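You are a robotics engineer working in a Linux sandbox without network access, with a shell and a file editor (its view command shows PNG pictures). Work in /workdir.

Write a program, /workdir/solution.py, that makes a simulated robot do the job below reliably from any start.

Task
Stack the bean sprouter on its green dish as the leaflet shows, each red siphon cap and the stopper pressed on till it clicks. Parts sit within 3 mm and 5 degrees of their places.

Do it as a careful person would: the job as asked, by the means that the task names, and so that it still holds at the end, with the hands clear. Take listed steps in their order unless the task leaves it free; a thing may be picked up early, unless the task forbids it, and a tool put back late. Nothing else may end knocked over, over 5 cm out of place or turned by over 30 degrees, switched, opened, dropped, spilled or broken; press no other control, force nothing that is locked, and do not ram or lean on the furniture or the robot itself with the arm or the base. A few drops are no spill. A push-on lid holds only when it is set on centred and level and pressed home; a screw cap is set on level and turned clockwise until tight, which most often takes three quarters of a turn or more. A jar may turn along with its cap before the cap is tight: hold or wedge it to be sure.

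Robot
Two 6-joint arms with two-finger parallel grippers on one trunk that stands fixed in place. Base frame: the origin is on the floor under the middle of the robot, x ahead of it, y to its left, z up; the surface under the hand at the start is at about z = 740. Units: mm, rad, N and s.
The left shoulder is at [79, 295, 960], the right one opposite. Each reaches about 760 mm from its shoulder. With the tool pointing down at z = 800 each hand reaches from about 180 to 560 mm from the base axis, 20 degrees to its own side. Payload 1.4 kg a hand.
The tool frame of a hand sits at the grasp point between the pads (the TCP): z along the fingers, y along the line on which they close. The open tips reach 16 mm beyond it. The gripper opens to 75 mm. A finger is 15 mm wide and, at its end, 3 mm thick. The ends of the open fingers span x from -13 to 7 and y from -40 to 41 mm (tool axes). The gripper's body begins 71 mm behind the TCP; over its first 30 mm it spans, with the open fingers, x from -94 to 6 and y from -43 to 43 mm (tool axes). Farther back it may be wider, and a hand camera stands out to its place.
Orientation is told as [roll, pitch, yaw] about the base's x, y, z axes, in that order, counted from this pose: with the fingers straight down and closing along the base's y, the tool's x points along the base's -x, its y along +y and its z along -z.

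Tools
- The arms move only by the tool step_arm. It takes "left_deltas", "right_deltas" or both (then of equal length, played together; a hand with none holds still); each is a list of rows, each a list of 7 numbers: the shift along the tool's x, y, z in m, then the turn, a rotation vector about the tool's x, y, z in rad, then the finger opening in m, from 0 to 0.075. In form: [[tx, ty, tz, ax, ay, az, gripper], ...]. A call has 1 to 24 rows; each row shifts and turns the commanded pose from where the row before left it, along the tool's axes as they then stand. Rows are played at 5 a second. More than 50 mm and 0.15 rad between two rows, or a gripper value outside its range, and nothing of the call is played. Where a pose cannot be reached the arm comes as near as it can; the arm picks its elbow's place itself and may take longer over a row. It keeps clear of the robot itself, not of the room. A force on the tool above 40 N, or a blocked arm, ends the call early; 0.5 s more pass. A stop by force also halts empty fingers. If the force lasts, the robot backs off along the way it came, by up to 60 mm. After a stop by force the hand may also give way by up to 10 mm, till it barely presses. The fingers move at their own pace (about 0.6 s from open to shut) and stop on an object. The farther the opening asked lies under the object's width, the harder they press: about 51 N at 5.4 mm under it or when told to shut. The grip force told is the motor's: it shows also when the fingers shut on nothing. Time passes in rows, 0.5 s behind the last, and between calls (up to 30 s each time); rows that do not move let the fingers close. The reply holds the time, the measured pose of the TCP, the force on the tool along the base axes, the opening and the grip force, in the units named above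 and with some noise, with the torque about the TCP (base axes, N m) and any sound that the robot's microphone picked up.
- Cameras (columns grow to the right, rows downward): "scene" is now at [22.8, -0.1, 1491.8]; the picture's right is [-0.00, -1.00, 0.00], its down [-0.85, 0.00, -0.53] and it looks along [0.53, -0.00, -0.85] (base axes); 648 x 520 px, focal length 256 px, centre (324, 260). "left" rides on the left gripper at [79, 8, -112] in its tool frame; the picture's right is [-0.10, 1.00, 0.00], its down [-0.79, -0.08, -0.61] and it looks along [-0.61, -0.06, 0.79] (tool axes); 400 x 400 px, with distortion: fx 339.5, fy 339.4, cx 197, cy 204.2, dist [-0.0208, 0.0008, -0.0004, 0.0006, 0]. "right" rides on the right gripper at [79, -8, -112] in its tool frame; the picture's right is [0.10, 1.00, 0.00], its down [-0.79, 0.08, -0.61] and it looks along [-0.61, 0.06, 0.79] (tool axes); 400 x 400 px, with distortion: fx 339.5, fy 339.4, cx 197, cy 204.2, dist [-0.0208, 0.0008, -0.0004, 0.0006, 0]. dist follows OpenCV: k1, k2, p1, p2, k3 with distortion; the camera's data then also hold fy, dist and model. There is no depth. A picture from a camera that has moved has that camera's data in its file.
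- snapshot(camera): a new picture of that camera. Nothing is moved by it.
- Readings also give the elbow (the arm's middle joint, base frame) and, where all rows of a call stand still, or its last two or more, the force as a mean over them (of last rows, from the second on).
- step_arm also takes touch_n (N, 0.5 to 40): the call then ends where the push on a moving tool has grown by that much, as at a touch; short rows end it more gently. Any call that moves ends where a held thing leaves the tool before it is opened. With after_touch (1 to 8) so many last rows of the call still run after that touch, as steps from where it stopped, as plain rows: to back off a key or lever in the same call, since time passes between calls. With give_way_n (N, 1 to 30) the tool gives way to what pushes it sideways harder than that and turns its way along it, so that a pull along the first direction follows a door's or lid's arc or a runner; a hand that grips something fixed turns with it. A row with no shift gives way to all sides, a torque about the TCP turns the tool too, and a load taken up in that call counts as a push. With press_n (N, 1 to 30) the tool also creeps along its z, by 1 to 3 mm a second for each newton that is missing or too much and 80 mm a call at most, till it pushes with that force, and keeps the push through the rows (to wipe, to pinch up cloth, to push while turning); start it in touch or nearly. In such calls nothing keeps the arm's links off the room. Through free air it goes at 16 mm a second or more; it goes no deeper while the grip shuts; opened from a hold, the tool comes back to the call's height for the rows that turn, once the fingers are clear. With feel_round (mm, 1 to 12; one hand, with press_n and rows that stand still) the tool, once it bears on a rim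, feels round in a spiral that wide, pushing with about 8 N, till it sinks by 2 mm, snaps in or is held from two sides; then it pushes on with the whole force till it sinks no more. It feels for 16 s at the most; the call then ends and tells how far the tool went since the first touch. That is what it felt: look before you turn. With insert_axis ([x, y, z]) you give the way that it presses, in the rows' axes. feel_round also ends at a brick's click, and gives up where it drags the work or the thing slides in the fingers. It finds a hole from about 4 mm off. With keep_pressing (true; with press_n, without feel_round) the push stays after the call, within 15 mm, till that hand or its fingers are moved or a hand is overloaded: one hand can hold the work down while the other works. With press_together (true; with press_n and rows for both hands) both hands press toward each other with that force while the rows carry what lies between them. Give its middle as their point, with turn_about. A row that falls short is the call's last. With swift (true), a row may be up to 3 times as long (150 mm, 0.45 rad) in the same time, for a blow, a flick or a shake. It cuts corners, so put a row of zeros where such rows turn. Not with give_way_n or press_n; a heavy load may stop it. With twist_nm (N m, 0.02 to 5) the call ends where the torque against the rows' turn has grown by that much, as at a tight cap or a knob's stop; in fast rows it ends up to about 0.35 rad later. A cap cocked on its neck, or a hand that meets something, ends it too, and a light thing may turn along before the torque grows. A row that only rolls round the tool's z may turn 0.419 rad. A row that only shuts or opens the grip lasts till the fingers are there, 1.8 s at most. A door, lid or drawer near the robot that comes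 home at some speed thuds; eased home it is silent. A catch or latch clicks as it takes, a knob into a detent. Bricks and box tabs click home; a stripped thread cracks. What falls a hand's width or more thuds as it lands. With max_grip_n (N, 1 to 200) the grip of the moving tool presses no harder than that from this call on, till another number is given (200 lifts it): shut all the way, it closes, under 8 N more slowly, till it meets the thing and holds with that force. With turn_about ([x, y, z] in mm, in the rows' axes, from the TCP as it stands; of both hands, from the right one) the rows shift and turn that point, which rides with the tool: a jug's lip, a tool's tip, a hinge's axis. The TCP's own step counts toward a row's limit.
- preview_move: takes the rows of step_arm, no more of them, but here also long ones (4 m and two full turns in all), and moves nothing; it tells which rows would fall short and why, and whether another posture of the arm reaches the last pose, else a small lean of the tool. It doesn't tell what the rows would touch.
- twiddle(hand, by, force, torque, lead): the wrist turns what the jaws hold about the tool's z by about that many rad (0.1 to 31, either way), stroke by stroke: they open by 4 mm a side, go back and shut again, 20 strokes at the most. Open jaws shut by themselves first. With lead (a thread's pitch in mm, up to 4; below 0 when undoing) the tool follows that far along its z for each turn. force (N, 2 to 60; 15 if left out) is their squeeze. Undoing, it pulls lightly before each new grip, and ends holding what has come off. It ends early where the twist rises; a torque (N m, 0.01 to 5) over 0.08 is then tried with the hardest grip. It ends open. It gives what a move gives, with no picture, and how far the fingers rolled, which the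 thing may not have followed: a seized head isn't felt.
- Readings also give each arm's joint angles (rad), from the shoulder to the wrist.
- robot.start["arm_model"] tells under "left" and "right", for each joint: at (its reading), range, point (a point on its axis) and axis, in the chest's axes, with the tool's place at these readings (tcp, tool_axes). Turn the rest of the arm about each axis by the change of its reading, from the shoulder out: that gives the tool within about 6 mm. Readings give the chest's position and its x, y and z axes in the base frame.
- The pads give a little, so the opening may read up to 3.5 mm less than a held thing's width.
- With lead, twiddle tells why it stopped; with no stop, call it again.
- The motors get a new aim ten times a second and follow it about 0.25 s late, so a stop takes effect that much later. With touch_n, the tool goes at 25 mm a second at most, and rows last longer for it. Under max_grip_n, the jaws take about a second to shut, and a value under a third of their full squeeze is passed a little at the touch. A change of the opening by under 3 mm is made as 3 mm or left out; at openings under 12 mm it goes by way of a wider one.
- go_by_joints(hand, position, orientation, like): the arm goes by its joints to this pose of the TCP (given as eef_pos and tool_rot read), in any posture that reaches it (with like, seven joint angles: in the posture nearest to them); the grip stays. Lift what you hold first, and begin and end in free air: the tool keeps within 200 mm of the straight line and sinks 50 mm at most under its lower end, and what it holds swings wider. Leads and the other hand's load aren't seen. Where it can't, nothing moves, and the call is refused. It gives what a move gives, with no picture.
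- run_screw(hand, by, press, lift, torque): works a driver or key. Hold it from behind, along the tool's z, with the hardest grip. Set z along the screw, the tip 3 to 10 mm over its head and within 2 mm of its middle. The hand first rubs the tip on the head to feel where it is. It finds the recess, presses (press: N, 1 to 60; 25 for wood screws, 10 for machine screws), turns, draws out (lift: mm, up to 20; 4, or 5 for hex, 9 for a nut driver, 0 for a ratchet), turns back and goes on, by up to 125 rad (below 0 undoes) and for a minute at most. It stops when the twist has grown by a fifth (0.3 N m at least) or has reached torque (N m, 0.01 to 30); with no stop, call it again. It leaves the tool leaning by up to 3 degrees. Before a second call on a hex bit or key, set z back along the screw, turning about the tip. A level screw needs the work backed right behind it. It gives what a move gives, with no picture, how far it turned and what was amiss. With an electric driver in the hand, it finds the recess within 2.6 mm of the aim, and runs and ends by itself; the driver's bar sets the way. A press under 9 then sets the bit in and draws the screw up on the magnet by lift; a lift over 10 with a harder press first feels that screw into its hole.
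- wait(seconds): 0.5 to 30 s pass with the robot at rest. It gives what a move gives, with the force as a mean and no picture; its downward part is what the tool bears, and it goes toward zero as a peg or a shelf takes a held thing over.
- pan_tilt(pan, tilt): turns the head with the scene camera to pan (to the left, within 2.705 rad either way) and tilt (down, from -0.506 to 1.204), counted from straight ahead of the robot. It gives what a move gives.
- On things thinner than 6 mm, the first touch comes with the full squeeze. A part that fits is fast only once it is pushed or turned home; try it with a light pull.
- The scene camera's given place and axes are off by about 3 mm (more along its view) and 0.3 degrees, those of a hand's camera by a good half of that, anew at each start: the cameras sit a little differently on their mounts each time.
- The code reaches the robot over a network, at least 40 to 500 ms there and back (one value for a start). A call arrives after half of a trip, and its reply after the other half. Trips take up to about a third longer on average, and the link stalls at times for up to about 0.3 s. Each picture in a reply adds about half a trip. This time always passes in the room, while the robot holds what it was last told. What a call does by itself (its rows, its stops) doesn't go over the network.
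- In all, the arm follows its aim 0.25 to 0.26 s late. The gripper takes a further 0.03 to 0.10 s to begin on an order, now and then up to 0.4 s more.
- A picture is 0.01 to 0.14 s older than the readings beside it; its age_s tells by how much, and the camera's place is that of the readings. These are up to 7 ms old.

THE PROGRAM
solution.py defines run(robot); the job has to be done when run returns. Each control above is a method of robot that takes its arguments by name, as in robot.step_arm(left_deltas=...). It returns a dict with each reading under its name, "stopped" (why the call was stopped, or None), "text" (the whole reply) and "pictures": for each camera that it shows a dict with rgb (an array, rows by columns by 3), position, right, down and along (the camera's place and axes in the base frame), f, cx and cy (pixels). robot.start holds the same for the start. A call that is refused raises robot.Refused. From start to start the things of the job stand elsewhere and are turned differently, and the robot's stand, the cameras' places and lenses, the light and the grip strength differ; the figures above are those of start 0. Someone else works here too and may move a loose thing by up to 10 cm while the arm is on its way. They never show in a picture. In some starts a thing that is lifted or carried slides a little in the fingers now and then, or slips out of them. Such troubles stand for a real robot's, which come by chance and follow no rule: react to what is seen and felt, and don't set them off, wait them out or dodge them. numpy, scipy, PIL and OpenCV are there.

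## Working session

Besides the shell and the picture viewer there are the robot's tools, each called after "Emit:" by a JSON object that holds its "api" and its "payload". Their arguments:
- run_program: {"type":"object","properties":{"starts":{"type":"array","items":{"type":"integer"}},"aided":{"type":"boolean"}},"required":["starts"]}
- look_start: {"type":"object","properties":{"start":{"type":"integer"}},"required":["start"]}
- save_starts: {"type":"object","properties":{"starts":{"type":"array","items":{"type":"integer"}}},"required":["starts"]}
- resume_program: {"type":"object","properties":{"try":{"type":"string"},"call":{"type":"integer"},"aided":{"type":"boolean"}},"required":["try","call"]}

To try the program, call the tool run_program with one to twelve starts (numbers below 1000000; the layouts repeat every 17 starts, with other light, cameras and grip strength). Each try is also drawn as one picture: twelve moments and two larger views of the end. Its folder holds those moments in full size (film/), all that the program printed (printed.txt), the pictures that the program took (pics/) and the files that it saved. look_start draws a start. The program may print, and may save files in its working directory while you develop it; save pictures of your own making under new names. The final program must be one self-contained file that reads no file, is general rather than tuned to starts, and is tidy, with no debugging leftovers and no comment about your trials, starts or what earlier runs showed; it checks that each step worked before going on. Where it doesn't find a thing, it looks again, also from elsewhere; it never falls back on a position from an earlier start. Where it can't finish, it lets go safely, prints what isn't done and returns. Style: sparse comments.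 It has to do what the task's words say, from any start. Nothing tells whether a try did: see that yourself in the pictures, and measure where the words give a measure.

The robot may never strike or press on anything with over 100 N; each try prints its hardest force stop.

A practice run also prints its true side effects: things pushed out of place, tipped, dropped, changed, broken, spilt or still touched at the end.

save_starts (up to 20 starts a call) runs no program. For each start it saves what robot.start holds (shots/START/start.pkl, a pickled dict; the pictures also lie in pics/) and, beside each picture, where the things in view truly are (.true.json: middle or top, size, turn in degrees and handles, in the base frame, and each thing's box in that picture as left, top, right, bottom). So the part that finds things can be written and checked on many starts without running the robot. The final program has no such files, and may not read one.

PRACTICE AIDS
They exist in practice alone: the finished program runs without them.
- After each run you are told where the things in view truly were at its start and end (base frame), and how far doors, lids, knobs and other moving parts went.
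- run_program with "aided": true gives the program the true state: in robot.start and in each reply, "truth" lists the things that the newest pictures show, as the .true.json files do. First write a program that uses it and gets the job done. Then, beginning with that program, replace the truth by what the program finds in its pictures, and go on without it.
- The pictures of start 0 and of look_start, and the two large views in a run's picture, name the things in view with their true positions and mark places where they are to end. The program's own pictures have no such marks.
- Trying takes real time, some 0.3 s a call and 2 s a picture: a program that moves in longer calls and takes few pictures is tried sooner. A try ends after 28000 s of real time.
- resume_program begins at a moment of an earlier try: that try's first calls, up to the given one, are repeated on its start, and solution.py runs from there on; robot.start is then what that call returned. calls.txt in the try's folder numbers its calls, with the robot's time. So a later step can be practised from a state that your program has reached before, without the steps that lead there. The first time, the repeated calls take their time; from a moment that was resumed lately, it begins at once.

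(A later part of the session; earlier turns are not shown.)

```bash
cd /workdir && cat src/d_job.py | head -c 29000
```

```text
# The job

ORDER = [TRAY, CAP, TRAY, CAP, TRAY, CAP, LID, STOPPER]
LID_LEVEL = 145
PIPE_HEIGHT = 24
GRIP_HEIGHT = {DISH: 32, TRAY: 36, LID: 34.5, CAP: 26.5, STOPPER: 34}
GRIP_RADIUS = {DISH: 64, TRAY: 64.5, LID: 0, CAP: 0, STOPPER: 0}
GRIP_WIDTH = {DISH: 4.6, TRAY: 4.4, LID: 31.7, CAP: 19.7, STOPPER: 25}
FIT_DEPTH = {TRAY: 6.8, LID: 6.8, CAP: 17, STOPPER: 10}


@dataclass(eq=False)
class Grasp:
    """How an arm takes a thing, and the spin of the hand from facing outward when it puts it down."""
    arm: Arm
    yaw: float
    pitch: float
    cost: float
    spin: float = 0.0
    room: float = JAW_ROOM

    def on(self, thing):
        shape, axes, back = thing.shape, leaning(self.yaw, self.pitch), 12 * np.sin(self.pitch)
        if thing.toppled and shape.small:
            under = thing.at(0.7 * shape.height) * FLAT + UP * thing.bottom
            return Pose(under + turn(UP * self.yaw) @ [-back, 0, 23], axes)
        reach = turn(UP * self.yaw) @ [-back, self.arm.sign * GRIP_RADIUS[shape], GRIP_HEIGHT[shape]]
        tilt = turn_between(UP, thing.axis)
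        return Pose(thing.foot + tilt @ reach, tilt @ axes)


def strain(arm, pose, opening, columns, rise):
    """What it costs to grip or let go at a pose and to rise from it; infinite where that cannot be done."""
    slack = min(arm.slack(pose), arm.slack(pose.shifted(UP * rise)))
    if slack < 2 or angle_between(pose.axes[:, 2], -UP) > 1:
        return np.inf
    room = clearance(arm.body(pose, opening), columns)
    return np.inf if room < 1 else (max(0, 25 - slack) / 10) ** 2 + (max(0, 18 - room) / 5) ** 2


def levelling(axis):
    """Tool axes that bring an axis in the hand as near upright as a hand on the table can."""
    swing = turn_of(turn_between(DOWN_AXES @ axis, UP))
    return turn(np.clip(swing, [-0.25, -0.87, 0], [0.25, 0.61, 0])) @ DOWN_AXES


def placing(arm, held, place, spin=0.0):
    """The tool pose that stands a held thing on a place."""
    pos, level = place, levelling(held.axis)
    for _ in range(3):
        axes = turn(UP * (arm.heading(pos) + spin)) @ level
        thing = held.carried(Pose(np.zeros(3), axes))
        pos = place - thing.middle * FLAT - UP * thing.bottom
    return Pose(pos, axes)


def seat_on(under, shape):
    mouth = PIPE_HEIGHT if shape is CAP else under.shape.height
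    return Thing(shape, under.at(mouth - FIT_DEPTH[shape]))


def viewpoint(arm, point, distance, axes):
    """The pose from which the hand's camera has a point in the clear part of its picture."""
    return Pose(point - axes @ arm.mount.carry(distance * unit(np.array([0, -0.24, 1]))), axes)


def crossing(first, second):
    """A sighting, corrected by a second one from another side."""
    weights = [np.eye(3) - 0.98 * np.outer(thing.doubt, thing.doubt) for thing in (first, second)]
    shift = np.linalg.solve(sum(weights), weights[1] @ (second.foot - first.foot))
    return first.shifted(shift) if norm(shift) < 10 else first


def astray(thing):
    return thing.tilt > 0.1 or thing.bottom > TABLE + 20


class Bench:
    """What stands where on the table, and what the arms can do about it."""

    def __init__(self, robot):
        self.robot = robot
        self.arms = [Arm(robot, "left"), Arm(robot, "right")]
        self.todo = list(ORDER)
        self.stack, self.loose, self.clutter = [], [], []
        self.ground, self.misses, self.bad_grasps = [], [], []
        self.scene = None

    def other(self, arm):
        return self.arms[arm is self.arms[0]]

    def columns(self, without=None):
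        return [column(t) for t in self.loose + self.stack if t is not without] + self.clutter

    def obstacles(self, thing):
        """The columns round a thing; of a big part that carries it, only what stands up beside it."""
        columns = list(self.clutter)
        for t in self.loose + self.stack:
            if t is thing:
                continue
            if t.shape.small or apart(t.middle, thing.middle) > t.shape.radius:
                columns.append(column(t))
            elif thing.shape.small:
                columns += relief(t)
        return columns

    def park(self, *arms):
        for arm in arms:
            if norm(arm.aim.pos - arm.rest.pos) > 40:
                arm.travel(arm.rest, self.columns())
            if arm.stopped and not arm.held:
                arm.restate()

    def overview(self):
        picture = self.robot.snapshot(camera="scene")["pictures"]["scene"]
        self.scene = View(picture, camera_pose(picture))
        return self.scene

    def survey(self):
        """Finds the stack and all loose parts, with the hands' cameras where the head's does not show them."""
        self.park(*self.arms)
        view = self.overview()
        before = self.stack[:1]
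        at_large = self.missing() + [t.shape for t in self.loose if astray(t)]
        if len(self.stack) < 2 or all(shape.small for shape in at_large):
            self.find_stack(view)
        if before and apart(before[0].foot, self.stack[0].foot) > 10:
            for arm in self.arms:
                arm.registered = False
        tilted, self.loose = [t for t in self.loose if t.tilt > 0.1], []
        for shape in (LID, TRAY, CAP, STOPPER):
            for thing in self.detect(view, shape, self.todo.count(shape)):
                known = [t for t in tilted if t.shape is shape and apart(t.middle, thing.middle) < 20]
                self.loose.append(known[0] if known else thing)
        self.clutter = self.things_on_mat(view)
        if self.missing():
            self.look_around()
        dbg("survey", *self.stack[:1], "|", *self.loose, len(self.clutter))  #DBG
        if not self.stack:
            raise Trouble("the dish is not in sight")

    def missing(self):
        shapes = [t.shape for t in self.loose]
        wanted = [shape for shape in (LID, TRAY, CAP, STOPPER) if shapes.count(shape) < self.todo.count(shape)]
        return wanted if self.stack else [DISH, *wanted]

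    def find_stack(self, view):
        if len(self.stack) < 2:
            known, self.stack = self.stack, []
            self.stack = self.detect(view, DISH, 1) or known
            return
        top = self.stack[-1]
        for within in (10, 115):
            clear = view.without(self.loose)
            seen = clear.fit(clear.search(top, within), 0.01, slide=5, reach=3)
            shift = view.at_height(seen.middle, top.middle[2]) - top.middle
            dbg("  stack", within, seen.match, shift)  #DBG
            if seen.match > 0.5 and view.tint(seen) > 0.5:
                self.stack = [t.shifted(shift * (norm(shift) > 12)) for t in self.stack]
                return

    def candidates(self, view, shape):
        """Spots that may be a part not yet found. Red is sought within the loose parts, too."""
        clear = view.without(self.stack + [t for t in self.loose if shape is not CAP or t.shape.small])
        spots = clear.spots(shape)
        for spot in spots:
            spot.match -= 0.1 * sum(t.shape is shape and apart(t.middle, spot.middle) < 15 for t in self.misses)
        return sorted((s for s in spots if s.match > shape.contrast), key=lambda s: -s.match)

    def detect(self, view, shape, count):
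        found = []
        for spot in self.candidates(view, shape) if count else []:
            seen = spot if shape.small else view.fit(view.search(spot, 14), 0.02, slide=5, reach=3)
            thing = spot.shifted(view.at_height(seen.middle, spot.middle[2]) - spot.middle)
            if (shape.small or spot.match * seen.match > 0.55) and len(found) < count:
                found.append(thing)
        return found

    def things_on_mat(self, view):
        pixels = view.project(MAP + UP * TABLE)
        mat = ndimage.binary_opening(view.sample(view.colours["blue"], pixels) > 0.5, iterations=4)
        hull = np.zeros(mat.shape, np.uint8)
        if mat.any():
            cv2.fillConvexPoly(hull, cv2.convexHull(cv2.findNonZero(np.uint8(mat))), 1)
        taken = (hull > 0) & ~mat & view.without(self.stack + self.loose).shows(pixels)
        taken = ndimage.binary_opening(taken, iterations=5)
        return [[x, y, 10, TABLE + 80] for x, y, _ in MAP[::8, ::8][taken[::8, ::8]]]

    def look_around(self):
        dbg("LOOK AROUND", [s.name for s in self.missing()])  #DBG
        for arm in self.arms:
            arm.opening = WIDE_OPEN
            if self.stack and self.missing():
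                self.look_at_stack(arm)
            for heading in np.radians([-60, -30, 0]) * arm.sign:
                if self.missing():
                    pos = arm.shoulder + turn(UP * heading) @ [330, 0, TABLE + 240]
                    arm.travel(Pose(pos, leaning(heading, 0.1)), self.columns())
                    self.look_on_table(arm.look())
            self.park(arm)

    def look_on_table(self, view):
        for shape in self.missing():
            for spot in self.candidates(view, shape):
                thing = shape in self.missing() and view.examine(spot, 25)
                dbg("   try", spot, thing)  #DBG
                if not thing or thing.match < (0.72 if shape.small else 0.55):
                    continue
                if shape.small:
                    thing = thing.shifted(view.at_height(thing.middle, spot.middle[2]) - thing.middle)
                known = any(t.shape is shape and apart(t.middle, thing.middle) < 25 for t in self.loose + self.stack)
                if not known and abs(thing.bottom - TABLE - 15) < 35:
                    (self.stack if shape is DISH else self.loose).append(thing)

    def look_at_stack(self, arm):
        """Looks for missing parts that lie in the stack, perch on it or lean against it."""
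        dish, top = self.stack[0], self.stack[-1]
        poses = [viewpoint(arm, top.middle, 290, leaning(arm.heading(top.foot), pitch)) for pitch in (0.1, 0.25, 0.4)]
        arm.travel(max(poses, key=lambda pose: min(arm.slack(pose), 3)), self.columns())
        view = arm.look()
        for shape in self.missing():
            if shape.small:
                spots = [s for s in view.spots(shape, top.foot[2] + 8) if apart(s.foot, top.foot) < top.shape.radius]
                spots = [s for s in spots if top.shape is not CAPPED_TRAY or apart(s.foot, top.foot) > 15]
                things = [view.examine(s, 15) for s in spots]
            else:
                things = [view.examine(seat_on(top, shape), 60)]
            things = [t for t in things if t and t.match > 0.55 and t.middle[2] > top.foot[2] + 35 * (not shape.small)]
            for out in COMPASS if shape is LID else []:
                thing = view.locate(Thing(LID, dish.at(LID.radius) + 72 * out, unit(out + UP / 7)), 25, 0.2, self.stack)
                things += [thing] if thing and thing.match > 0.7 else []
            dbg("   on stack", *things)  #DBG
            self.loose += sorted(things, key=view.support)[-1:]

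    def best_grasp(self, thing, place, columns, limit=np.inf):
        """The easiest grasp from which a thing can also be stood on a place, or None."""
        pitches = np.radians(np.arange(-35, 51, 5) if place[2] == TABLE else np.arange(0, 46, 5))
        options = []
        for arm in self.arms:
            heading = arm.heading(thing.foot)
            twists = np.radians(np.arange(-100, 101, 10))
            if abs(thing.axis[2]) < 0.6:
                twists = (np.arctan2(*thing.axis[1::-1]) - heading + np.arange(4) * np.pi / 2) % (2 * np.pi) - np.pi
            tried = [g for g, pos in self.bad_grasps if g.arm is arm and apart(pos, thing.middle) < 25]
            for twist, pitch in itertools.product(twists, pitches):
                yaw = heading + twist
                cost = twist ** 2 + (4 * pitch - 1) ** 2 + apart(thing.foot, arm.shoulder) / 1000
                cost += 3 * sum(abs(g.yaw - yaw) < 0.3 and abs(g.pitch - pitch) < 0.15 for g in tried)
                grasp = Grasp(arm, yaw, pitch, cost)
                options.append(grasp)
                if thing.toppled:
                    axis = thing.axis @ grasp.on(thing).axes
                    grasp.cost += 30 * angle_between(levelling(axis) @ axis, UP)
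                    options += [replace(grasp, spin=spin, cost=grasp.cost + 1.5) for spin in (-1.5, 1.5)]
        options += [replace(grasp, room=10, cost=grasp.cost + 6) for grasp in options]
        width = GRIP_WIDTH[thing.shape]
        best, around = None, [c for c in columns if norm(c[:2] - place[:2]) > 20 and c[3] > place[2] + 5]
        for grasp in sorted(options, key=lambda g: g.cost):
            if grasp.cost >= limit:
                break
            pose = grasp.on(thing)
            grasp.cost += strain(grasp.arm, pose, width + grasp.room, columns, 70)
            if grasp.cost < limit:
                end = placing(grasp.arm, thing.carried(pose.inverse()), place, grasp.spin)
                grasp.cost += strain(grasp.arm, end, width + JAW_ROOM, around, 40)
            if grasp.cost < limit:
                best, limit = grasp, grasp.cost
        return best

    def free_places(self, shape, room, columns):
        """Places amid those where parts have stood, and so on the table, that leave some room to the columns."""
        self.ground += [t.hull()[:, :2] for t in self.loose + self.stack]
        span = cv2.convexHull(np.float32(np.vstack(self.ground)))
        places = MAP[::6, ::6].reshape(-1, 3) + UP * TABLE
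        places = places[[cv2.pointPolygonTest(span, tuple(p[:2]), True) > 25 + 0.6 * shape.radius for p in places]]
        return places[gaps(places, columns)[0].min(1, initial=999) > shape.radius + room]

    def blocked(self, thing, site, leeway=0.0):
        """Whether a full stack at the site would crowd a small part, hide it or keep the hands from it."""
        away, tower = apart(thing.foot, site), column(Thing(LID, site + UP * LID_LEVEL))
        if away > 300 or not thing.shape.small:
            return False
        if away < DISH.radius + 35 or clearance(np.linspace(thing.middle, self.scene.eye, 60), [tower]) < 18 - leeway:
            return True
        columns = [column(t) for t in self.loose if t is not thing and t.shape.small]
        unhindered = self.best_grasp(thing, site + UP * 120, columns)
        limit = max(4.2, unhindered.cost + 1 if unhindered else 0) + leeway
        return not self.best_grasp(thing, site + UP * 120, [*columns, tower], limit)

    def choose_site(self):
        """Where both arms can build with ease, and the small parts that have to make way for that."""
        dish = self.stack[0].foot
        sites = self.free_places(DISH, 28, [column(t) for t in self.loose if not t.shape.small] + self.clutter)
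        sites = np.vstack([dish, sites[apart(sites, dish) > 30]])
        reach = np.array([apart(sites, arm.shoulder) for arm in self.arms])
        costs = (np.maximum(0, reach.max(0) - 485) / 35) ** 2 + (np.maximum(0, 460 - reach.min(0)) / 22) ** 2
        costs[1:] += 2 + apart(sites[1:], dish) / 300
        least = costs + sum(1.5 * (apart(sites, t.foot) < DISH.radius + 35) for t in self.loose)
        best = np.inf, dish, []
        for k in np.argsort(least)[:40]:
            if least[k] < best[0]:
                way = [t for t in self.loose if self.blocked(t, sites[k])]
                best = min(best, (costs[k] + 1.5 * len(way), sites[k], way), key=lambda b: b[0])
        dbg("site", best[0], best[1], *best[2])  #DBG
        return best[1], sorted(best[2], key=lambda t: apart(t.foot, best[1]))

    def spare_places(self, thing, site):
        """Handy places where a thing is out of the way of a stack at the site, the nearest first."""
        shape = thing.shape
        places = self.free_places(shape, 32 if shape.small else 15, self.columns(thing))
        places = places[apart(places, site) > DISH.radius + shape.radius + (50 if shape.small else 15)]
        reach = np.min([apart(places, arm.shoulder) for arm in self.arms], 0)
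        cramped = np.maximum(0, 250 - apart(places, site)) * thing.toppled
        places = places[np.argsort(apart(places, thing.foot) + 2 * abs(reach - 400) + 3 * cramped)][:300]
        return (place for place in places[::1 + len(places) // 100] if not self.blocked(Thing(shape, place), site))


class Job(Bench):
    def __init__(self, robot):
        super().__init__(robot)
        self.frame = self.origin = None
        self.dish_moves = self.lid_moves = 0
        self.done = False

    def pick(self, thing, grasp):
        """Homes in on a thing by the hand's camera, grips it and lifts it."""
        arm, shape, seen = grasp.arm, thing.shape, thing
        dbg("PICK", thing, arm.side, np.degrees([grasp.yaw - arm.heading(thing.foot), grasp.pitch, grasp.spin]), grasp.cost)  #DBG
        self.bad_grasps.append((grasp, thing.middle))
        arm.opening = GRIP_WIDTH[shape] + grasp.room
        for back, rise, within in ((35, 65, 30), (6, 42, 10)):
            columns = [*self.columns(thing), column(seen)]
            hover = grasp.on(seen).shifted(turn(UP * grasp.yaw) @ [-back, 0, rise])
            if clearance(arm.body(hover, arm.opening), columns) < 15 or arm.slack(hover) < 0:
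                hover = grasp.on(seen).shifted(UP * rise)
            arm.travel(hover, columns)
            seen = arm.look().examine(seen, within)
            dbg("  seen", seen, dbg_truth(thing.foot))  #DBG
            if seen is None:
                self.misses.append(thing)
                raise Unseen(f"the {shape.name} is not where it was")
            if angle_between(seen.axis, thing.axis) > (0.5 if shape.small else 0.15):
                thing.foot, thing.axis = seen.foot + (thing.middle - seen.middle) * FLAT, seen.axis
                raise Trouble(f"the {shape.name} does not stand as expected")
        arm.grip(grasp.on(seen), GRIP_WIDTH[shape])
        self.bad_grasps.pop()
        arm.held, self.origin = seen.carried(arm.pose.inverse()), arm.pose
        (self.stack if shape is DISH else self.loose).remove(thing)
        arm.nudge(UP * (45 if shape is DISH else 25), step=8)
        arm.check_held(8)

    def put_down(self, arm, pose):
        rise = 50 if arm.held.shape is DISH else 25
        dbg("PUT", arm.held.carried(pose))  #DBG
        arm.travel(pose.shifted(UP * rise), self.columns())
        arm.nudge((pose.pos - arm.pose.pos) * FLAT)
        arm.lower(rise)
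        dbg("  down at", arm.pose.pos - pose.pos, "lag", arm.pose.pos - arm.aim.pos)  #DBG
        if arm.pose.pos[2] - pose.pos[2] > 11 and pose is not self.origin:
            self.clutter.append(column(arm.load))
            raise Trouble(f"something lies under the {arm.held.shape.name}")
        thing = Thing(arm.held.shape, arm.load.middle * FLAT + UP * TABLE)
        (self.stack if thing.shape is DISH else self.loose).append(thing)
        arm.release()

    def move(self, thing, places, tries=1):
        """Stands a thing on the best of the first few places that a hand can bring it to, if there is one."""
        columns = self.obstacles(thing)
        plans = ((self.best_grasp(thing, place, columns), place) for place in itertools.islice(places, 20))
        plans = list(itertools.islice((plan for plan in plans if plan[0]), tries))
        if plans:
            grasp, place = min(plans, key=lambda plan: plan[0].cost)
            self.pick(thing, grasp)
            self.put_down(grasp.arm, placing(grasp.arm, grasp.arm.held, place, grasp.spin))
        return bool(plans)

    def move_aside(self, thing, site):
        return self.move(thing, self.spare_places(thing, site), 8 if thing.toppled else 1)

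    def free_hands(self):
        """Stands whatever a hand still holds on the table, or else puts it back where it came from."""
        for arm in self.arms:
            if arm.held:
                arm.follow([arm.pose.shifted(UP * 25)], 8, pause=1)
                self.park(self.other(arm))
                places = self.spare_places(arm.held.carried(self.origin), self.stack[0].foot) if self.stack else []
                poses = (placing(arm, arm.held, place) for place in places)
                good = (pose for pose in poses if strain(arm, pose, arm.gap + JAW_ROOM, self.columns(), 40) < 8)
                self.put_down(arm, next(good, self.origin))
            elif arm.opening == 0:
                arm.release()

    def prepare(self):
        """Makes one move toward a dish that both hands can work on; tells whether one was needed."""
        site, way = self.choose_site()
        if any(self.move_aside(thing, site) for thing in way):
            return True
        crowded = any(apart(thing.foot, site) < DISH.radius + 25 for thing in way)
        if apart(site, self.stack[0].foot) < 1 or crowded or self.dish_moves >= 3:
            return False
        self.dish_moves += 1
        return self.move(self.stack[0], [site])

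    def sight_stack(self, arm, pose):
        top, arm.opening = self.stack[-1], WIDE_OPEN
        arm.travel(pose, self.columns())
        seen = arm.look().locate(top, 35, 0.05 if arm.registered else 0.1)
        dbg("  sees", arm.side, seen, np.degrees(arm.lean), arm.bias)  #DBG
        if seen is None or seen.tilt > 0.2 or abs(seen.foot[2] - top.foot[2]) > 25:
            raise Unseen(f"the {top.shape.name} is not where it was")
        return seen

    def register(self, arm):
        top, arm.bias = self.stack[-1], np.zeros(3)
        arm.register(self.sight_stack(arm, viewpoint(arm, top.middle, 215, leaning(arm.heading(top.foot), 0.4))), top)
        arm.registered = True
        self.park(arm)

    def post(self, watcher):
        """Brings a hand to where its camera sees the whole stack, square to the other hand's view."""
        top = self.stack[-1]
        axes = leaning(self.other(watcher).heading(top.foot) - watcher.sign * np.pi / 2, 0.49)
        seen = self.sight_stack(watcher, viewpoint(watcher, 0.6 * top.middle + 0.4 * self.stack[0].middle, 355, axes))
        level = turn_between(seen.axis, UP)
        self.frame = Pose(top.foot - level @ seen.foot, level)

    def watch(self, arm):
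        """The posted hand's picture of what an arm is doing, with that arm left out."""
        view = self.other(arm).look()
        view.eye, view.axes = self.frame.carry(view.eye), self.frame.axes @ view.axes
        for part in (*fingers(arm.gap), PALM, CAMERA):
            view.free &= ~view.cover(arm.pose.carry(part), 2)
        return view

    def measure(self, arm, within):
        """Where the held part is over the stack, which is where both hands' lines of sight cross."""
        shape, top = arm.held.shape, self.stack[-1]
        if shape.small:
            under = arm.check_held(6, [top]).locate(top, within, 0.03, [arm.load])
            if not under:
                raise Unseen(f"the {top.shape.name} is not where it was")
            arm.register(under, top)
            near = replace(arm.load, doubt=unit(arm.load.foot - arm.pose.carry(arm.mount.pos)))
            far = self.watch(arm).fit(near, 0.005, [top], slide=3, reach=4)
            dbg("     views", near.foot - top.foot, far.foot - top.foot, far.match, "|", dbg_rel(top, shape))  #DBG
            return crossing(near, far) if far.match > 0.5 else near
        view = self.watch(arm)
        far = view.locate(arm.load, within, 0.05, [top])
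        if not far or view.fit(top, 0.005, [far], slide=1, reach=3).match < 0.3:
            raise Unseen(f"the {shape.name} and its seat are not both in sight")
        arm.register(arm.load, far)
        if shape is LID:
            return far
        view = arm.check_held(6).without([arm.load], 0.5)
        under = view.fit(view.search(top, 7), 0.003, slide=2, reach=5)
        near = replace(under, foot=arm.load.foot + top.foot - under.foot)
        dbg("     views", near.foot - top.foot, far.foot - top.foot, near.match, near.doubt, "|", dbg_rel(top, shape))  #DBG
        return crossing(far, near) if near.match > 0.28 else far

    def stand_aside(self, arm, hover):
        """Takes the held part out of the other hand's way, and out of its view."""
        if (arm.pose.pos - self.stack[0].foot)[1] * arm.sign < 200:
            aside = turn(UP * 0.35 * arm.sign)
            arm.travel(Pose(arm.shoulder + aside @ (hover.pos - arm.shoulder), aside @ hover.axes), self.columns())

    def insert(self, arm, seat):
        """Steers the held part over its seat by sight and lowers it; tells whether it went home."""
        depth = FIT_DEPTH[seat.shape]
        for k in range(12):
            part = self.measure(arm, 8 if k else 20)
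            off = part.foot - seat.foot
            dbg("     off", off, part, "lag", arm.pose.pos - arm.aim.pos, "|", dbg_truth(self.stack[-1].foot))  #DBG
            if k and apart(part.foot, seat.foot) < 0.8 + 0.07 * k and off[2] < depth + 10:
                break
            swing = turn_between(part.axis, UP) if k == 0 or part.tilt > 0.03 else np.eye(3)
            lever = arm.pose.pos - part.foot
            shift = (UP * (depth + 4) - off) * [0.7, 0.7, 0.45]
            arm.nudge(shift + swing @ lever - lever, turn_of(swing))
        start = arm.pose.pos
        arm.lower(off[2])
        off = off + arm.pose.pos - start
        dbg("     lowered", off, "lag", arm.pose.pos - arm.aim.pos)  #DBG
        return arm.latched or norm(off * FLAT) < 6 and off[2] < 5 and (not seat.shape.small or arm.press())

    def mount(self, arm):
        """Fits the held part on the stack and checks that it sits."""
        shape, watcher, arm.latched = arm.held.shape, self.other(arm), False
        for beyond in (0, 0, 2.5, -2.5):
            seat = seat_on(self.stack[-1], shape)
            hover = placing(arm, arm.held, seat.at(FIT_DEPTH[shape] + 24))
            try:
                self.stand_aside(arm, hover)
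                self.post(watcher)
                arm.travel(hover, self.columns())
                arm.check_held(12)
                if self.insert(arm, seat.shifted(watcher.outward(seat.foot) * beyond)):
                    break
                dbg("RETRY insert")  #DBG
                arm.follow([arm.pose.shifted(UP * 25)], 8, pause=1)
            except Unseen:
                dbg("RETRY unseen")  #DBG
                self.stand_aside(arm, hover)
                self.park(watcher)
                self.find_stack(self.overview())
        else:
            raise Trouble(f"the {shape.name} does not go in")
        if shape.small:
            with suppress(Trouble):
                arm.release()
            if not arm.latched:
                raise Trouble(f"the {shape.name} has popped off")
            self.stack[-1].shape = CAPPED_TRAY if self.todo.pop(0) is CAP else CLOSED_LID
            return
        self.loose.append(seat)
        arm.release()
        view = self.watch(arm)
        part = view.locate(seat, 8, 0.05, self.stack[-1:])
        dbg("  after", part and (part.foot - seat.foot, norm(np.cross(part.foot - seat.foot, unit(seat.foot - view.eye)))), part, dbg_truth(self.stack[-1].foot))  #DBG
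        if not part or part.tilt > 0.035 or norm(np.cross(part.foot - seat.foot, unit(seat.foot - view.eye))) > 2.8:
            raise Trouble(f"the {shape.name} does not sit flat")
        self.stack.append(self.loose.pop())
        self.todo.pop(0)

    def add_part(self):
        """Mounts the next part, or else makes a move that clears the way for it."""
        site, shape = self.stack[0].foot, self.todo[0]
        urgent = [t for t in self.loose if astray(t) or len(self.stack) > 1 and self.blocked(t, site, 4)]
        if any(self.move_aside(t, site) for t in urgent if t.toppled or t.shape is not shape):
            return
        if len(self.stack) == 1 and self.prepare():
            return
        seat, parts = seat_on(self.stack[-1], shape).foot, [t for t in self.loose if t.shape is shape]
        plans = [(t, self.best_grasp(t, seat, self.obstacles(t))) for t in parts]
        plans = sorted((plan for plan in plans if plan[1]), key=lambda plan: (plan[0] not in urgent, plan[1].cost))
        if plans:
            self.pick(*plans[0])
            self.mount(plans[0][1].arm)
            return
        for part, thing in itertools.product(parts, self.loose):
            columns = [c for c in self.obstacles(part) if c != column(thing)]
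            if (thing is part or self.best_grasp(part, seat, columns)) and self.move_aside(thing, site):
                return
        raise Trouble(f"no {shape.name} is in sight and in reach")

    def shear(self):
        """How far the trays and the lid are off the lowest tray, taken across each hand's line of sight."""
        acrosses, offsets = [], []
        for arm in self.arms:
            self.post(arm)
            view = self.watch(self.other(arm))
            feet = np.array([view.fit(thing, 0.0001, [t for t in self.stack if t is not thing], reach=6).foot
                             for thing in self.stack[1:]])
            acrosses.append(unit(np.cross(UP, feet[0] - view.eye)))
            offsets.append((feet - feet[0]) @ acrosses[-1])
        dbg("SHEAR", *(np.linalg.pinv(acrosses) @ offsets).T[:0:-1
```

```bash
cd /workdir && cat src/d_job.py | tail -c +29001; cat dev/build.sh
```

```text
, :2], dbg_truth(self.stack[0].foot))  #DBG
        return (np.linalg.pinv(acrosses) @ offsets).T

    def slide_lid(self, shift):
        """Takes the seated lid by its knob and shifts it under the other hand's eye."""
        lid, knob = self.stack[-1], replace(self.stack[-1], shape=LID)
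        grasp = self.best_grasp(knob, lid.foot, [])
        if not grasp:
            raise Trouble("the lid is out of reach")
        arm = grasp.arm
        self.post(self.other(arm))
        arm.opening = GRIP_WIDTH[LID] + JAW_ROOM
        arm.travel(grasp.on(knob).shifted(UP * 45), self.columns())
        seen = arm.look().locate(lid, 20, 0.03)
        if not seen:
            raise Unseen("the lid is not where it was")
        arm.register(seen, lid)
        arm.grip(grasp.on(knob), GRIP_WIDTH[LID])
        arm.follow([arm.pose.shifted(-UP * 2)], 3, pause=1)
        for k in range(14):
            view = self.watch(arm)
            off = view.at_height(view.fit(lid, 0.002, reach=6).foot, lid.foot[2]) - lid.foot - shift
            dbg("     shear", off, "lag", arm.pose.pos - arm.aim.pos, arm.gap, dbg_truth(self.stack[0].foot))  #DBG
            if not 0.5 + 0.03 * k < norm(off) < 9:
                break
            arm.nudge(-0.5 * off - 0.4 * unit(off))
        arm.set_grip(arm.gap + JAW_ROOM)
        arm.nudge(UP * 50, step=10)

    def straighten(self):
        """The play between the trays adds up; where it does, the lid is drawn back over the middle."""
        shear = self.shear()
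        self.done = norm(shear).max() < min(1.5 + 0.25 * self.lid_moves, 2.7)
        if not self.done:
            self.slide_lid(-shear[-1] - 0.6 * unit(shear.sum(0)))
            self.lid_moves += 1

    def advance(self):
        """Looks at the table and makes the next move."""
        self.free_hands()
        self.survey()
        if not all(arm.registered for arm in self.arms):
            for arm in self.arms:
                self.register(arm)
        elif self.todo:
            self.add_part()
        else:
            self.straighten()

    def build(self):
        setbacks = 0
        while not self.done:
            left, reason = len(self.todo), "the parts could not be arranged"
            try:
                self.advance()
            except Trouble as trouble:
                reason = str(trouble)
                dbg("TROUBLE", trouble)  #DBG
            setbacks = 0 if self.done or len(self.todo) < left else setbacks + 1
            if setbacks > 15:
                raise Trouble(reason)

    def withdraw(self):
        with suppress(Trouble, self.robot.Refused):
            self.free_hands()
        for arm in self.arms:
            with suppress(Trouble, self.robot.Refused):
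                if arm.opening == 0:
                    arm.release()
                self.park(arm)


def run(robot):
    job = Job(robot)
    try:
        job.build()
    except (Trouble, robot.Refused) as trouble:
        print("Not done:", ", ".join(shape.name for shape in job.todo) or "centring the lid", "-", trouble)
    job.withdraw()
#!/bin/bash
cd /workdir
if [ "$1" = final ]; then cat src/*.py | grep -v '#DBG' > solution.py; else cat src/*.py dev/dbg.py ${1:+dev/$1.py} dev/rec.py > solution.py; fi
python3 -m py_compile solution.py && wc -l solution.py
mkdir -p dev/hist; cp solution.py dev/hist/$(date +%H%M%S)_$1.py
```

```bash
cd /workdir && dev/build.sh && cat dev/verdict.py && cat dev/dbg.py && cat dev/rec.py && ls
```

```text
1433 solution.py
"""verdict.py RUNPREFIX: end state from the last truth in each log"""
import glob,pickle,sys,numpy as np
for d in sorted(glob.glob('/workdir/runs/'+sys.argv[1]+'*')):
    N=open(d+'/notes.txt').read()
    print(d[14:], 'snaps',N.count('heard: snap'),'thuds',N.count('thud'),'left',N.count('left the tool'),'stops',N.count('stopped in'),'trouble',N.count('TROUBLE'),'retry',N.count('RETRY'),[l.split('SHEAR')[1].split(']')[0]+']' for l in N.split('\n') if 'SHEAR' in l])


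import pickle as _pk, time as _time
np.set_printoptions(suppress=True, precision=1, linewidth=220)
_LOG = []
_NOTES = []
_VIEWS = []
_TRUTH = [[]]
def dbg(*a):
    _NOTES.append('[%d] ' % len(_LOG) + ' '.join(('%.2f' % x) if isinstance(x, (float, np.floating)) else ('%s %s tilt%s m%.2f' % (x.shape.name, x.foot, np.degrees(x.axis[:2]), x.match)) if isinstance(x, Thing) else str(x) for x in a))
def dbg_fit(view, thing, px, hits):
    if globals().get('_KEEP'):
        if not hasattr(view, 'marks'):
            view.marks = []; _VIEWS.append((len(_LOG), view.rgb, view.marks, view.free))
        view.marks.append((px[view.shows(px)], hits[view.shows(px)], thing))
def dbg_truth(p, r=30):
    ts = sorted([t for t in _TRUTH[0] if np.hypot(t['centre'][0] - p[0], t['centre'][1] - p[1]) < r and t['foot_top_z'][0] > p[2] - 5], key=lambda t: t['foot_top_z'][0])
    return ' ; '.join('%s %d %d %d t%d' % (t['name'].split()[-1], *t['centre'][:2], t['foot_top_z'][0], t['tilt']) for t in (ts if len(ts) < 3 else [ts[0], ts[-1]]))
def dbg_draw(v, sc=1.0):
    n, rgb, marks, free = v
    im = rgb[..., ::-1].copy(); im[~free] = im[~free] * np.array([.8, .8, 1.]) + [0, 0, 0]
    im[(cv2.morphologyEx(free.astype(np.uint8), cv2.MORPH_GRADIENT, np.ones((2, 2))) > 0)] = (255, 0, 255)
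    im = cv2.resize(im, None, fx=sc, fy=sc, interpolation=cv2.INTER_CUBIC)
    for px, hits, t in marks:
        for u, h in zip(px, hits): cv2.circle(im, tuple(np.int32(np.round((u + .5) * sc - .5))), 1 if sc > 1.4 else 0, (255, 0, 0) if h else (0, 255, 255), -1)
    cv2.putText(im, str(n), (4, 14), 0, .5, (0, 255, 255)); return im
def mont(a, cols, fn='/workdir/m0.png'):
    a = list(a); h = max(i.shape[0] for i in a); w = max(i.shape[1] for i in a)
    a = [cv2.copyMakeBorder(i, 0, h - i.shape[0], 0, w - i.shape[1], 0) for i in a]
    while len(a) % cols: a.append(a[0] * 0)
    cv2.imwrite(fn, np.vstack([np.hstack(a[i:i + cols]) for i in range(0, len(a), cols)]))
def dbg_rel(top, shape):
    ts = [t for t in _TRUTH[0] if np.hypot(t['centre'][0] - top.foot[0], t['centre'][1] - top.foot[1]) < 30]
    a = [t for t in ts if t['name'].endswith(top.shape.name) and abs(t['foot_top_z'][0] - top.foot[2]) < 5]
    b = sorted([t for t in ts if t['name'].endswith(shape.name) and t['foot_top_z'][0] > top.foot[2] + 5], key=lambda t: t['foot_top_z'][0])
    return np.array(b[-1]['centre']) - a[0]['centre'] + UP * (top.shape.height - shape.height) / 2 if a and b else None


class _Rec:
    def __init__(s, robot):
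        s._r = robot; s.start = robot.start; s.Refused = robot.Refused
    def __getattr__(s, name):
        def call(**kw):
            try: r = getattr(s._r, name)(**kw)
            except s.Refused as e:
                _LOG.append((name, kw, 'REFUSED %s' % e)); dbg('REFUSED', e); raise
            _LOG.append((name, kw, r))
            if name == 'snapshot' and r.get('truth'): _TRUTH[0] = r['truth']
            if name == 'snapshot' and kw['camera'] == 'scene' and r.get('truth'):
                odd = ['%s %s z%s t%d' % (t['name'].split()[-1], t['centre'], t['foot_top_z'][0], t['tilt']) for t in r['truth'] if t['name'].startswith(('sprout', 'siphon')) and t['tilt'] > 4]
                if odd: dbg('   ODD', *odd)
            if name != 'snapshot':
                extra = [l for l in r['text'].split('\n') if not l.startswith(('left_', 'right_', 'chest', 'head', 'clock')) and 'joints allow' not in l and 'stops so far' not in l]
                if extra: dbg('   !!', extra, 't=%s' % r.get('clock'))
            return r
        return call
_run = run
def run(robot):
    import traceback
    try: _run(_Rec(robot))
    except Exception: dbg(traceback.format_exc()); raise
    finally:
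        if not globals().get('_KEEP'):
            _pk.dump((robot.start, _LOG), open('log.pkl', 'wb')); open('notes.txt', 'w').write('\n'.join(_NOTES) + '\n')
            print('; '.join(n.replace('TROUBLE ', '')[:60] for n in _NOTES if 'TROUBLE' in n or 'RETRY' in n or 'LOOK AROUND' in n)[:400])
__pycache__
dev
m0.png
m1.png
pics
runs
shots
solution.py
src
start0
t1.py
```

Emit:
{"api": "run_program", "payload": {"starts": [138,148,149,150,151,152,153,154], "aided": true}}

```text
start 138: the program ran to its end; ended at 950 s after 464 calls; force stops 0; side effects: none; picture: runs/036_start138/film.png
truly, at the start (base frame, mm): sprouter dish middle [510.0, 70.0, 760.0], turned -90.0 degrees; sprouting tray middle [397.0, 276.0, 762.0], turned -5.0 degrees; sprouting tray middle [607.0, 351.0, 762.0], turned 32.0 degrees; sprouting tray middle [634.0, -119.0, 762.0], turned -59.0 degrees; sprouter lid middle [425.0, -168.0, 753.0], turned -179.0 degrees; siphon cap middle [622.0, 84.0, 751.0], turned -59.0 degrees; siphon cap middle [529.0, 217.0, 751.0], turned -1.0 degrees; siphon cap middle [699.0, 181.0, 751.0], turned 168.0 degrees; sprouter stopper middle [300.0, 100.0, 752.0], turned 57.0 degrees; squeezer strainer middle [390.0, -350.0, 754.0], turned -90.0 degrees; squeezer cover middle [580.0, -360.0, 777.0], turned -90.0 degrees; lemon cone middle [360.0, -460.0, 765.0], turned -90.0 degrees
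truly, at the end (base frame, mm): sprouter dish middle [410.0, 0.0, 760.0], turned -96.0 degrees; sprouting tray middle [410.0, 1.0, 795.0], turned -33.0 degrees; sprouting tray middle [409.0, 2.0, 832.0], turned -16.0 degrees; sprouting tray middle [410.0, 1.0, 869.0], turned -15.0 degrees; sprouter lid middle [411.0, 0.0, 897.0], turned -157.0 degrees; sprouter stopper middle [411.0, 0.0, 912.0], turned 31.0 degrees; lemon cone middle [360.0, -460.0, 765.0], turned -90.0 degrees; lime cone middle [360.0, -550.0, 757.0], turned -90.0 degrees; squeezer strainer middle [390.0, -350.0, 754.0], turned -90.0 degrees; squeezer jug middle [480.0, -470.0, 774.0], turned -90.0 degrees; squeezer cover middle [580.0, -360.0, 777.0], turned -90.0 degrees
[344] RETRY insert; [365] the stopper has popped off; [370] LOOK AROUND ['stopper']

start 148: the program ran to its end; ended at 723 s after 409 calls; force stops 0; side effects: none; picture: runs/036_start148/film.png
truly, at the start (base frame, mm): sprouter dish middle [625.0, 6.0, 760.0], turned -6.0 degrees; sprouting tray middle [455.0, 205.0, 762.0], turned -137.0 degrees; sprouting tray middle [670.0, 194.0, 762.0], turned 77.0 degrees; sprouting tray middle [662.0, -285.0, 762.0], turned -43.0 degrees; sprouter lid middle [462.0, -306.0, 753.0], turned -17.0 degrees; siphon cap middle [467.0, -192.0, 751.0], turned -169.0 degrees; siphon cap middle [403.0, -137.0, 751.0], turned 124.0 degrees; siphon cap middle [510.0, -117.0, 751.0], turned 154.0 degrees; sprouter stopper middle [469.0, 40.0, 752.0], turned 61.0 degrees; lemon cone middle [410.0, -560.0, 765.0], turned -90.0 degrees; squeezer strainer middle [440.0, -450.0, 754.0], turned -90.0 degrees; lime cone middle [410.0, -650.0, 757.0], turned -90.0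 degrees; squeezer jug middle [530.0, -570.0, 774.0], turned -90.0 degrees; squeezer cover middle [630.0, -460.0, 777.0], turned -90.0 degrees
truly, at the end (base frame, mm): sprouter dish middle [472.0, 7.0, 760.0], turned -26.0 degrees; sprouting tray middle [472.0, 8.0, 795.0], turned -142.0 degrees; sprouting tray middle [471.0, 8.0, 869.0], turned 41.0 degrees; sprouting tray middle [471.0, 8.0, 832.0], turned 18.0 degrees; sprouter lid middle [472.0, 7.0, 897.0], turned 21.0 degrees; sprouter stopper middle [472.0, 7.0, 912.0], turned 60.0 degrees; lemon cone middle [410.0, -560.0, 765.0], turned -90.0 degrees; squeezer strainer middle [440.0, -450.0, 754.0], turned -90.0 degrees; lime cone middle [410.0, -650.0, 757.0], turned -90.0 degrees; squeezer jug middle [530.0, -570.0, 774.0], turned -90.0 degrees; squeezer cover middle [630.0, -460.0, 777.0], turned -90.0 degrees
[64] the siphon cap is not where it was

start 149: the program ran to its end; ended at 742 s after 428 calls; force stops 0; side effects: none; picture: runs/036_start149/film.png
truly, at the start (base frame, mm): sprouter dish middle [481.0, 45.0, 760.0], turned -91.0 degrees; sprouting tray middle [375.0, 243.0, 762.0], turned -87.0 degrees; sprouting tray middle [563.0, 257.0, 762.0], turned -71.0 degrees; sprouting tray middle [574.0, -180.0, 762.0], turned -177.0 degrees; sprouter lid middle [368.0, -157.0, 753.0], turned -161.0 degrees; siphon cap middle [268.0, 27.0, 751.0], turned 149.0 degrees; siphon cap middle [619.0, 96.0, 751.0], turned -31.0 degrees; siphon cap middle [316.0, 139.0, 751.0], turned 77.0 degrees; sprouter stopper middle [586.0, -18.0, 752.0], turned 117.0 degrees; squeezer strainer middle [340.0, -350.0, 754.0], turned -90.0 degrees; lemon cone middle [310.0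, -460.0, 765.0], turned -90.0 degrees
truly, at the end (base frame, mm): sprouter dish middle [417.0, -1.0, 760.0], turned -89.0 degrees; sprouting tray middle [416.0, 0.0, 795.0], turned -105.0 degrees; sprouting tray middle [415.0, 0.0, 832.0], turned -96.0 degrees; sprouting tray middle [415.0, 0.0, 869.0], turned -139.0 degrees; sprouter lid middle [416.0, 0.0, 897.0], turned -126.0 degrees; sprouter stopper middle [416.0, 0.0, 912.0], turned 110.0 degrees; lemon cone middle [310.0, -460.0, 765.0], turned -90.0 degrees; lime cone middle [310.0, -550.0, 757.0], turned -90.0 degrees; squeezer jug middle [430.0, -470.0, 774.0], turned -90.0 degrees; squeezer strainer middle [340.0, -350.0, 754.0], turned -90.0 degrees; squeezer cover middle [530.0, -360.0, 777.0], turned -90.0 degrees

start 150: the program ran to its end; ended at 842 s after 465 calls; force stops 0; side effects: none; picture: runs/036_start150/film.png
truly, at the start (base frame, mm): sprouter dish middle [510.0, 20.0, 760.0], turned -90.0 degrees; sprouting tray middle [376.0, 226.0, 762.0], turned -88.0 degrees; sprouting tray middle [570.0, 205.0, 762.0], turned -90.0 degrees; sprouting tray middle [626.0, -164.0, 762.0], turned 111.0 degrees; sprouter lid middle [383.0, -254.0, 753.0], turned 174.0 degrees; siphon cap middle [588.0, 326.0, 751.0], turned -147.0 degrees; siphon cap middle [409.0, 66.0, 751.0], turned 120.0 degrees; siphon cap middle [665.0, 63.0, 751.0], turned -84.0 degrees; sprouter stopper middle [409.0, -63.0, 752.0], turned 47.0 degrees; squeezer strainer middle [390.0, -400.0, 754.0], turned -90.0 degrees; squeezer cover middle [580.0, -410.0, 777.0], turned -90.0 degrees
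truly, at the end (base frame, mm): sprouter dish middle [438.0, -48.0, 760.0], turned -110.0 degrees; sprouting tray middle [437.0, -47.0, 795.0], turned -105.0 degrees; sprouting tray middle [436.0, -47.0, 832.0], turned -111.0 degrees; sprouting tray middle [437.0, -47.0, 869.0], turned 143.0 degrees; sprouter lid middle [438.0, -47.0, 897.0], turned -161.0 degrees; sprouter stopper middle [438.0, -47.0, 912.0], turned 71.0 degrees; lemon cone middle [360.0, -510.0, 765.0], turned -90.0 degrees; squeezer strainer middle [390.0, -400.0, 754.0], turned -90.0 degrees; lime cone middle [360.0, -600.0, 757.0], turned -90.0 degrees; squeezer jug middle [480.0, -520.0, 774.0], turned -90.0 degrees; squeezer cover middle [580.0, -410.0, 777.0], turned -90.0 degrees
[249] the tray is not where it was

start 151: the program ran to its end; ended at 835 s after 515 calls; force stops 0; side effects: none; picture: runs/036_start151/film.png
truly, at the start (base frame, mm): sprouter dish middle [541.0, -96.0, 760.0], turned -176.0 degrees; sprouting tray middle [438.0, 152.0, 762.0], turned 179.0 degrees; sprouting tray middle [621.0, 137.0, 762.0], turned 96.0 degrees; sprouting tray middle [658.0, -318.0, 762.0], turned -60.0 degrees; sprouter lid middle [452.0, -349.0, 753.0], turned 102.0 degrees; siphon cap middle [405.0, -171.0, 751.0], turned 78.0 degrees; siphon cap middle [403.0, 4.0, 751.0], turned -105.0 degrees; siphon cap middle [490.0, 41.0, 751.0], turned -60.0 degrees; sprouter stopper middle [435.0, -72.0, 752.0], turned -93.0 degrees; squeezer strainer middle [440.0, -500.0, 754.0], turned -90.0 degrees
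truly, at the end (base frame, mm): sprouter dish middle [459.0, -43.0, 760.0], turned -167.0 degrees; sprouting tray middle [458.0, -43.0, 795.0], turned 171.0 degrees; sprouting tray middle [457.0, -44.0, 832.0], turned 50.0 degrees; sprouting tray middle [457.0, -44.0, 869.0], turned -4.0 degrees; sprouter lid middle [459.0, -44.0, 897.0], turned 142.0 degrees; sprouter stopper middle [459.0, -44.0, 912.0], turned -100.0 degrees; lemon cone middle [410.0, -610.0, 765.0], turned -90.0 degrees; squeezer strainer middle [440.0, -500.0, 754.0], turned -90.0 degrees; lime cone middle [410.0, -700.0, 757.0], turned -90.0 degrees; squeezer jug middle [530.0, -620.0, 774.0], turned -90.0 degrees; squeezer cover middle [630.0, -510.0, 777.0], turned -90.0 degrees
[46] the stopper is not where it was; [110] something lies under the dish; [114] the right arm stopped: the part has slipped out; [134] the right arm stopped: the part has slipped out

start 152: the program ran to its end; ended at 880 s after 440 calls; force stops 0; side effects: none; picture: runs/036_start152/film.png
truly, at the start (base frame, mm): sprouter dish middle [517.0, 22.0, 760.0], turned -91.0 degrees; sprouting tray middle [375.0, 214.0, 762.0], turned -41.0 degrees; sprouting tray middle [627.0, 220.0, 762.0], turned -29.0 degrees; sprouting tray middle [616.0, -273.0, 762.0], turned -169.0 degrees; sprouter lid middle [409.0, -223.0, 753.0], turned 175.0 degrees; siphon cap middle [556.0, -148.0, 751.0], turned 48.0 degrees; siphon cap middle [392.0, -2.0, 751.0], turned -144.0 degrees; siphon cap middle [604.0, -99.0, 751.0], turned 70.0 degrees; sprouter stopper middle [501.0, 144.0, 752.0], turned 105.0 degrees; lemon cone middle [360.0, -510.0, 765.0], turned -90.0 degrees; squeezer strainer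 middle [390.0, -400.0, 754.0], turned -90.0 degrees; lime cone middle [360.0, -600.0, 757.0], turned -90.0 degrees; squeezer jug middle [480.0, -520.0, 774.0], turned -90.0 degrees; squeezer cover middle [580.0, -410.0, 777.0], turned -90.0 degrees
truly, at the end (base frame, mm): sprouter dish middle [422.0, 23.0, 760.0], turned -102.0 degrees; sprouting tray middle [421.0, 23.0, 795.0], turned -56.0 degrees; sprouting tray middle [420.0, 23.0, 832.0], turned -74.0 degrees; sprouting tray middle [421.0, 23.0, 869.0], turned -69.0 degrees; sprouter lid middle [421.0, 24.0, 897.0], turned -156.0 degrees; sprouter stopper middle [421.0, 24.0, 912.0], turned 96.0 degrees; lemon cone middle [360.0, -510.0, 765.0], turned -90.0 degrees; lime cone middle [360.0, -600.0, 757.0], turned -90.0 degrees; squeezer strainer middle [390.0, -400.0, 754.0], turned -90.0 degrees; squeezer jug middle [480.0, -520.0, 774.0], turned -90.0 degrees; squeezer cover middle [580.0, -410.0, 777.0], turned -90.0 degrees

start 153: the program ran to its end; ended at 884 s after 438 calls; force stops 0; side effects: none; picture: runs/036_start153/film.png
truly, at the start (base frame, mm): sprouter dish middle [596.0, 84.0, 760.0], turned -179.0 degrees; sprouting tray middle [404.0, 274.0, 762.0], turned -109.0 degrees; sprouting tray middle [645.0, 252.0, 762.0], turned 70.0 degrees; sprouting tray middle [594.0, -196.0, 762.0], turned 13.0 degrees; sprouter lid middle [401.0, -212.0, 753.0], turned 124.0 degrees; siphon cap middle [436.0, 153.0, 751.0], turned -67.0 degrees; siphon cap middle [364.0, 121.0, 751.0], turned 53.0 degrees; siphon cap middle [503.0, -50.0, 751.0], turned 4.0 degrees; sprouter stopper middle [456.0, 87.0, 752.0], turned 174.0 degrees; lemon cone middle [360.0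, -510.0, 765.0], turned -90.0 degrees; squeezer strainer middle [390.0, -400.0, 754.0], turned -90.0 degrees; lime cone middle [360.0, -600.0, 757.0], turned -90.0 degrees; squeezer jug middle [480.0, -520.0, 774.0], turned -90.0 degrees; squeezer cover middle [580.0, -410.0, 777.0], turned -90.0 degrees
truly, at the end (base frame, mm): sprouter dish middle [439.0, -44.0, 760.0], turned 148.0 degrees; sprouting tray middle [438.0, -44.0, 795.0], turned -136.0 degrees; sprouting tray middle [438.0, -44.0, 869.0], turned 30.0 degrees; sprouting tray middle [437.0, -43.0, 832.0], turned 44.0 degrees; sprouter lid middle [438.0, -44.0, 897.0], turned 143.0 degrees; sprouter stopper middle [438.0, -44.0, 912.0], turned 140.0 degrees; lemon cone middle [360.0, -510.0, 765.0], turned -90.0 degrees; lime cone middle [360.0, -600.0, 757.0], turned -90.0 degrees; squeezer strainer middle [390.0, -400.0, 754.0], turned -90.0 degrees; squeezer jug middle [480.0, -520.0, 774.0], turned -90.0 degrees; squeezer cover middle [580.0, -410.0, 777.0], turned -90.0 degrees

start 154: the program ran to its end; ended at 753 s after 406 calls; force stops 0; side effects: none; picture: runs/036_start154/film.png
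truly, at the start (base frame, mm): sprouter dish middle [540.0, -38.0, 760.0], turned 81.0 degrees; sprouting tray middle [310.0, 171.0, 762.0], turned -78.0 degrees; sprouting tray middle [530.0, 203.0, 762.0], turned 81.0 degrees; sprouting tray middle [579.0, -238.0, 762.0], turned 16.0 degrees; sprouter lid middle [342.0, -198.0, 753.0], turned -84.0 degrees; siphon cap middle [339.0, -89.0, 751.0], turned -102.0 degrees; siphon cap middle [332.0, 57.0, 751.0], turned 108.0 degrees; siphon cap middle [355.0, -308.0, 751.0], turned -38.0 degrees; sprouter stopper middle [386.0, -53.0, 752.0], turned -134.0 degrees; squeezer strainer middle [340.0, -450.0, 754.0], turned -90.0 degrees; squeezer cover middle [530.0, -460.0, 777.0], turned -90.0 degrees
truly, at the end (base frame, mm): sprouter dish middle [493.0, 6.0, 760.0], turned 94.0 degrees; sprouting tray middle [492.0, 6.0, 795.0], turned -73.0 degrees; sprouting tray middle [492.0, 6.0, 869.0], turned 69.0 degrees; sprouting tray middle [491.0, 6.0, 832.0], turned 38.0 degrees; sprouter lid middle [493.0, 6.0, 897.0], turned -68.0 degrees; sprouter stopper middle [493.0, 6.0, 912.0], turned -127.0 degrees; lemon cone middle [310.0, -560.0, 765.0], turned -90.0 degrees; squeezer strainer middle [340.0, -450.0, 754.0], turned -90.0 degrees; lime cone middle [310.0, -650.0, 757.0], turned -90.0 degrees; squeezer jug middle [430.0, -570.0, 774.0], turned -90.0 degrees; squeezer cover middle [530.0, -460.0, 777.0], turned -90.0 degrees
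```

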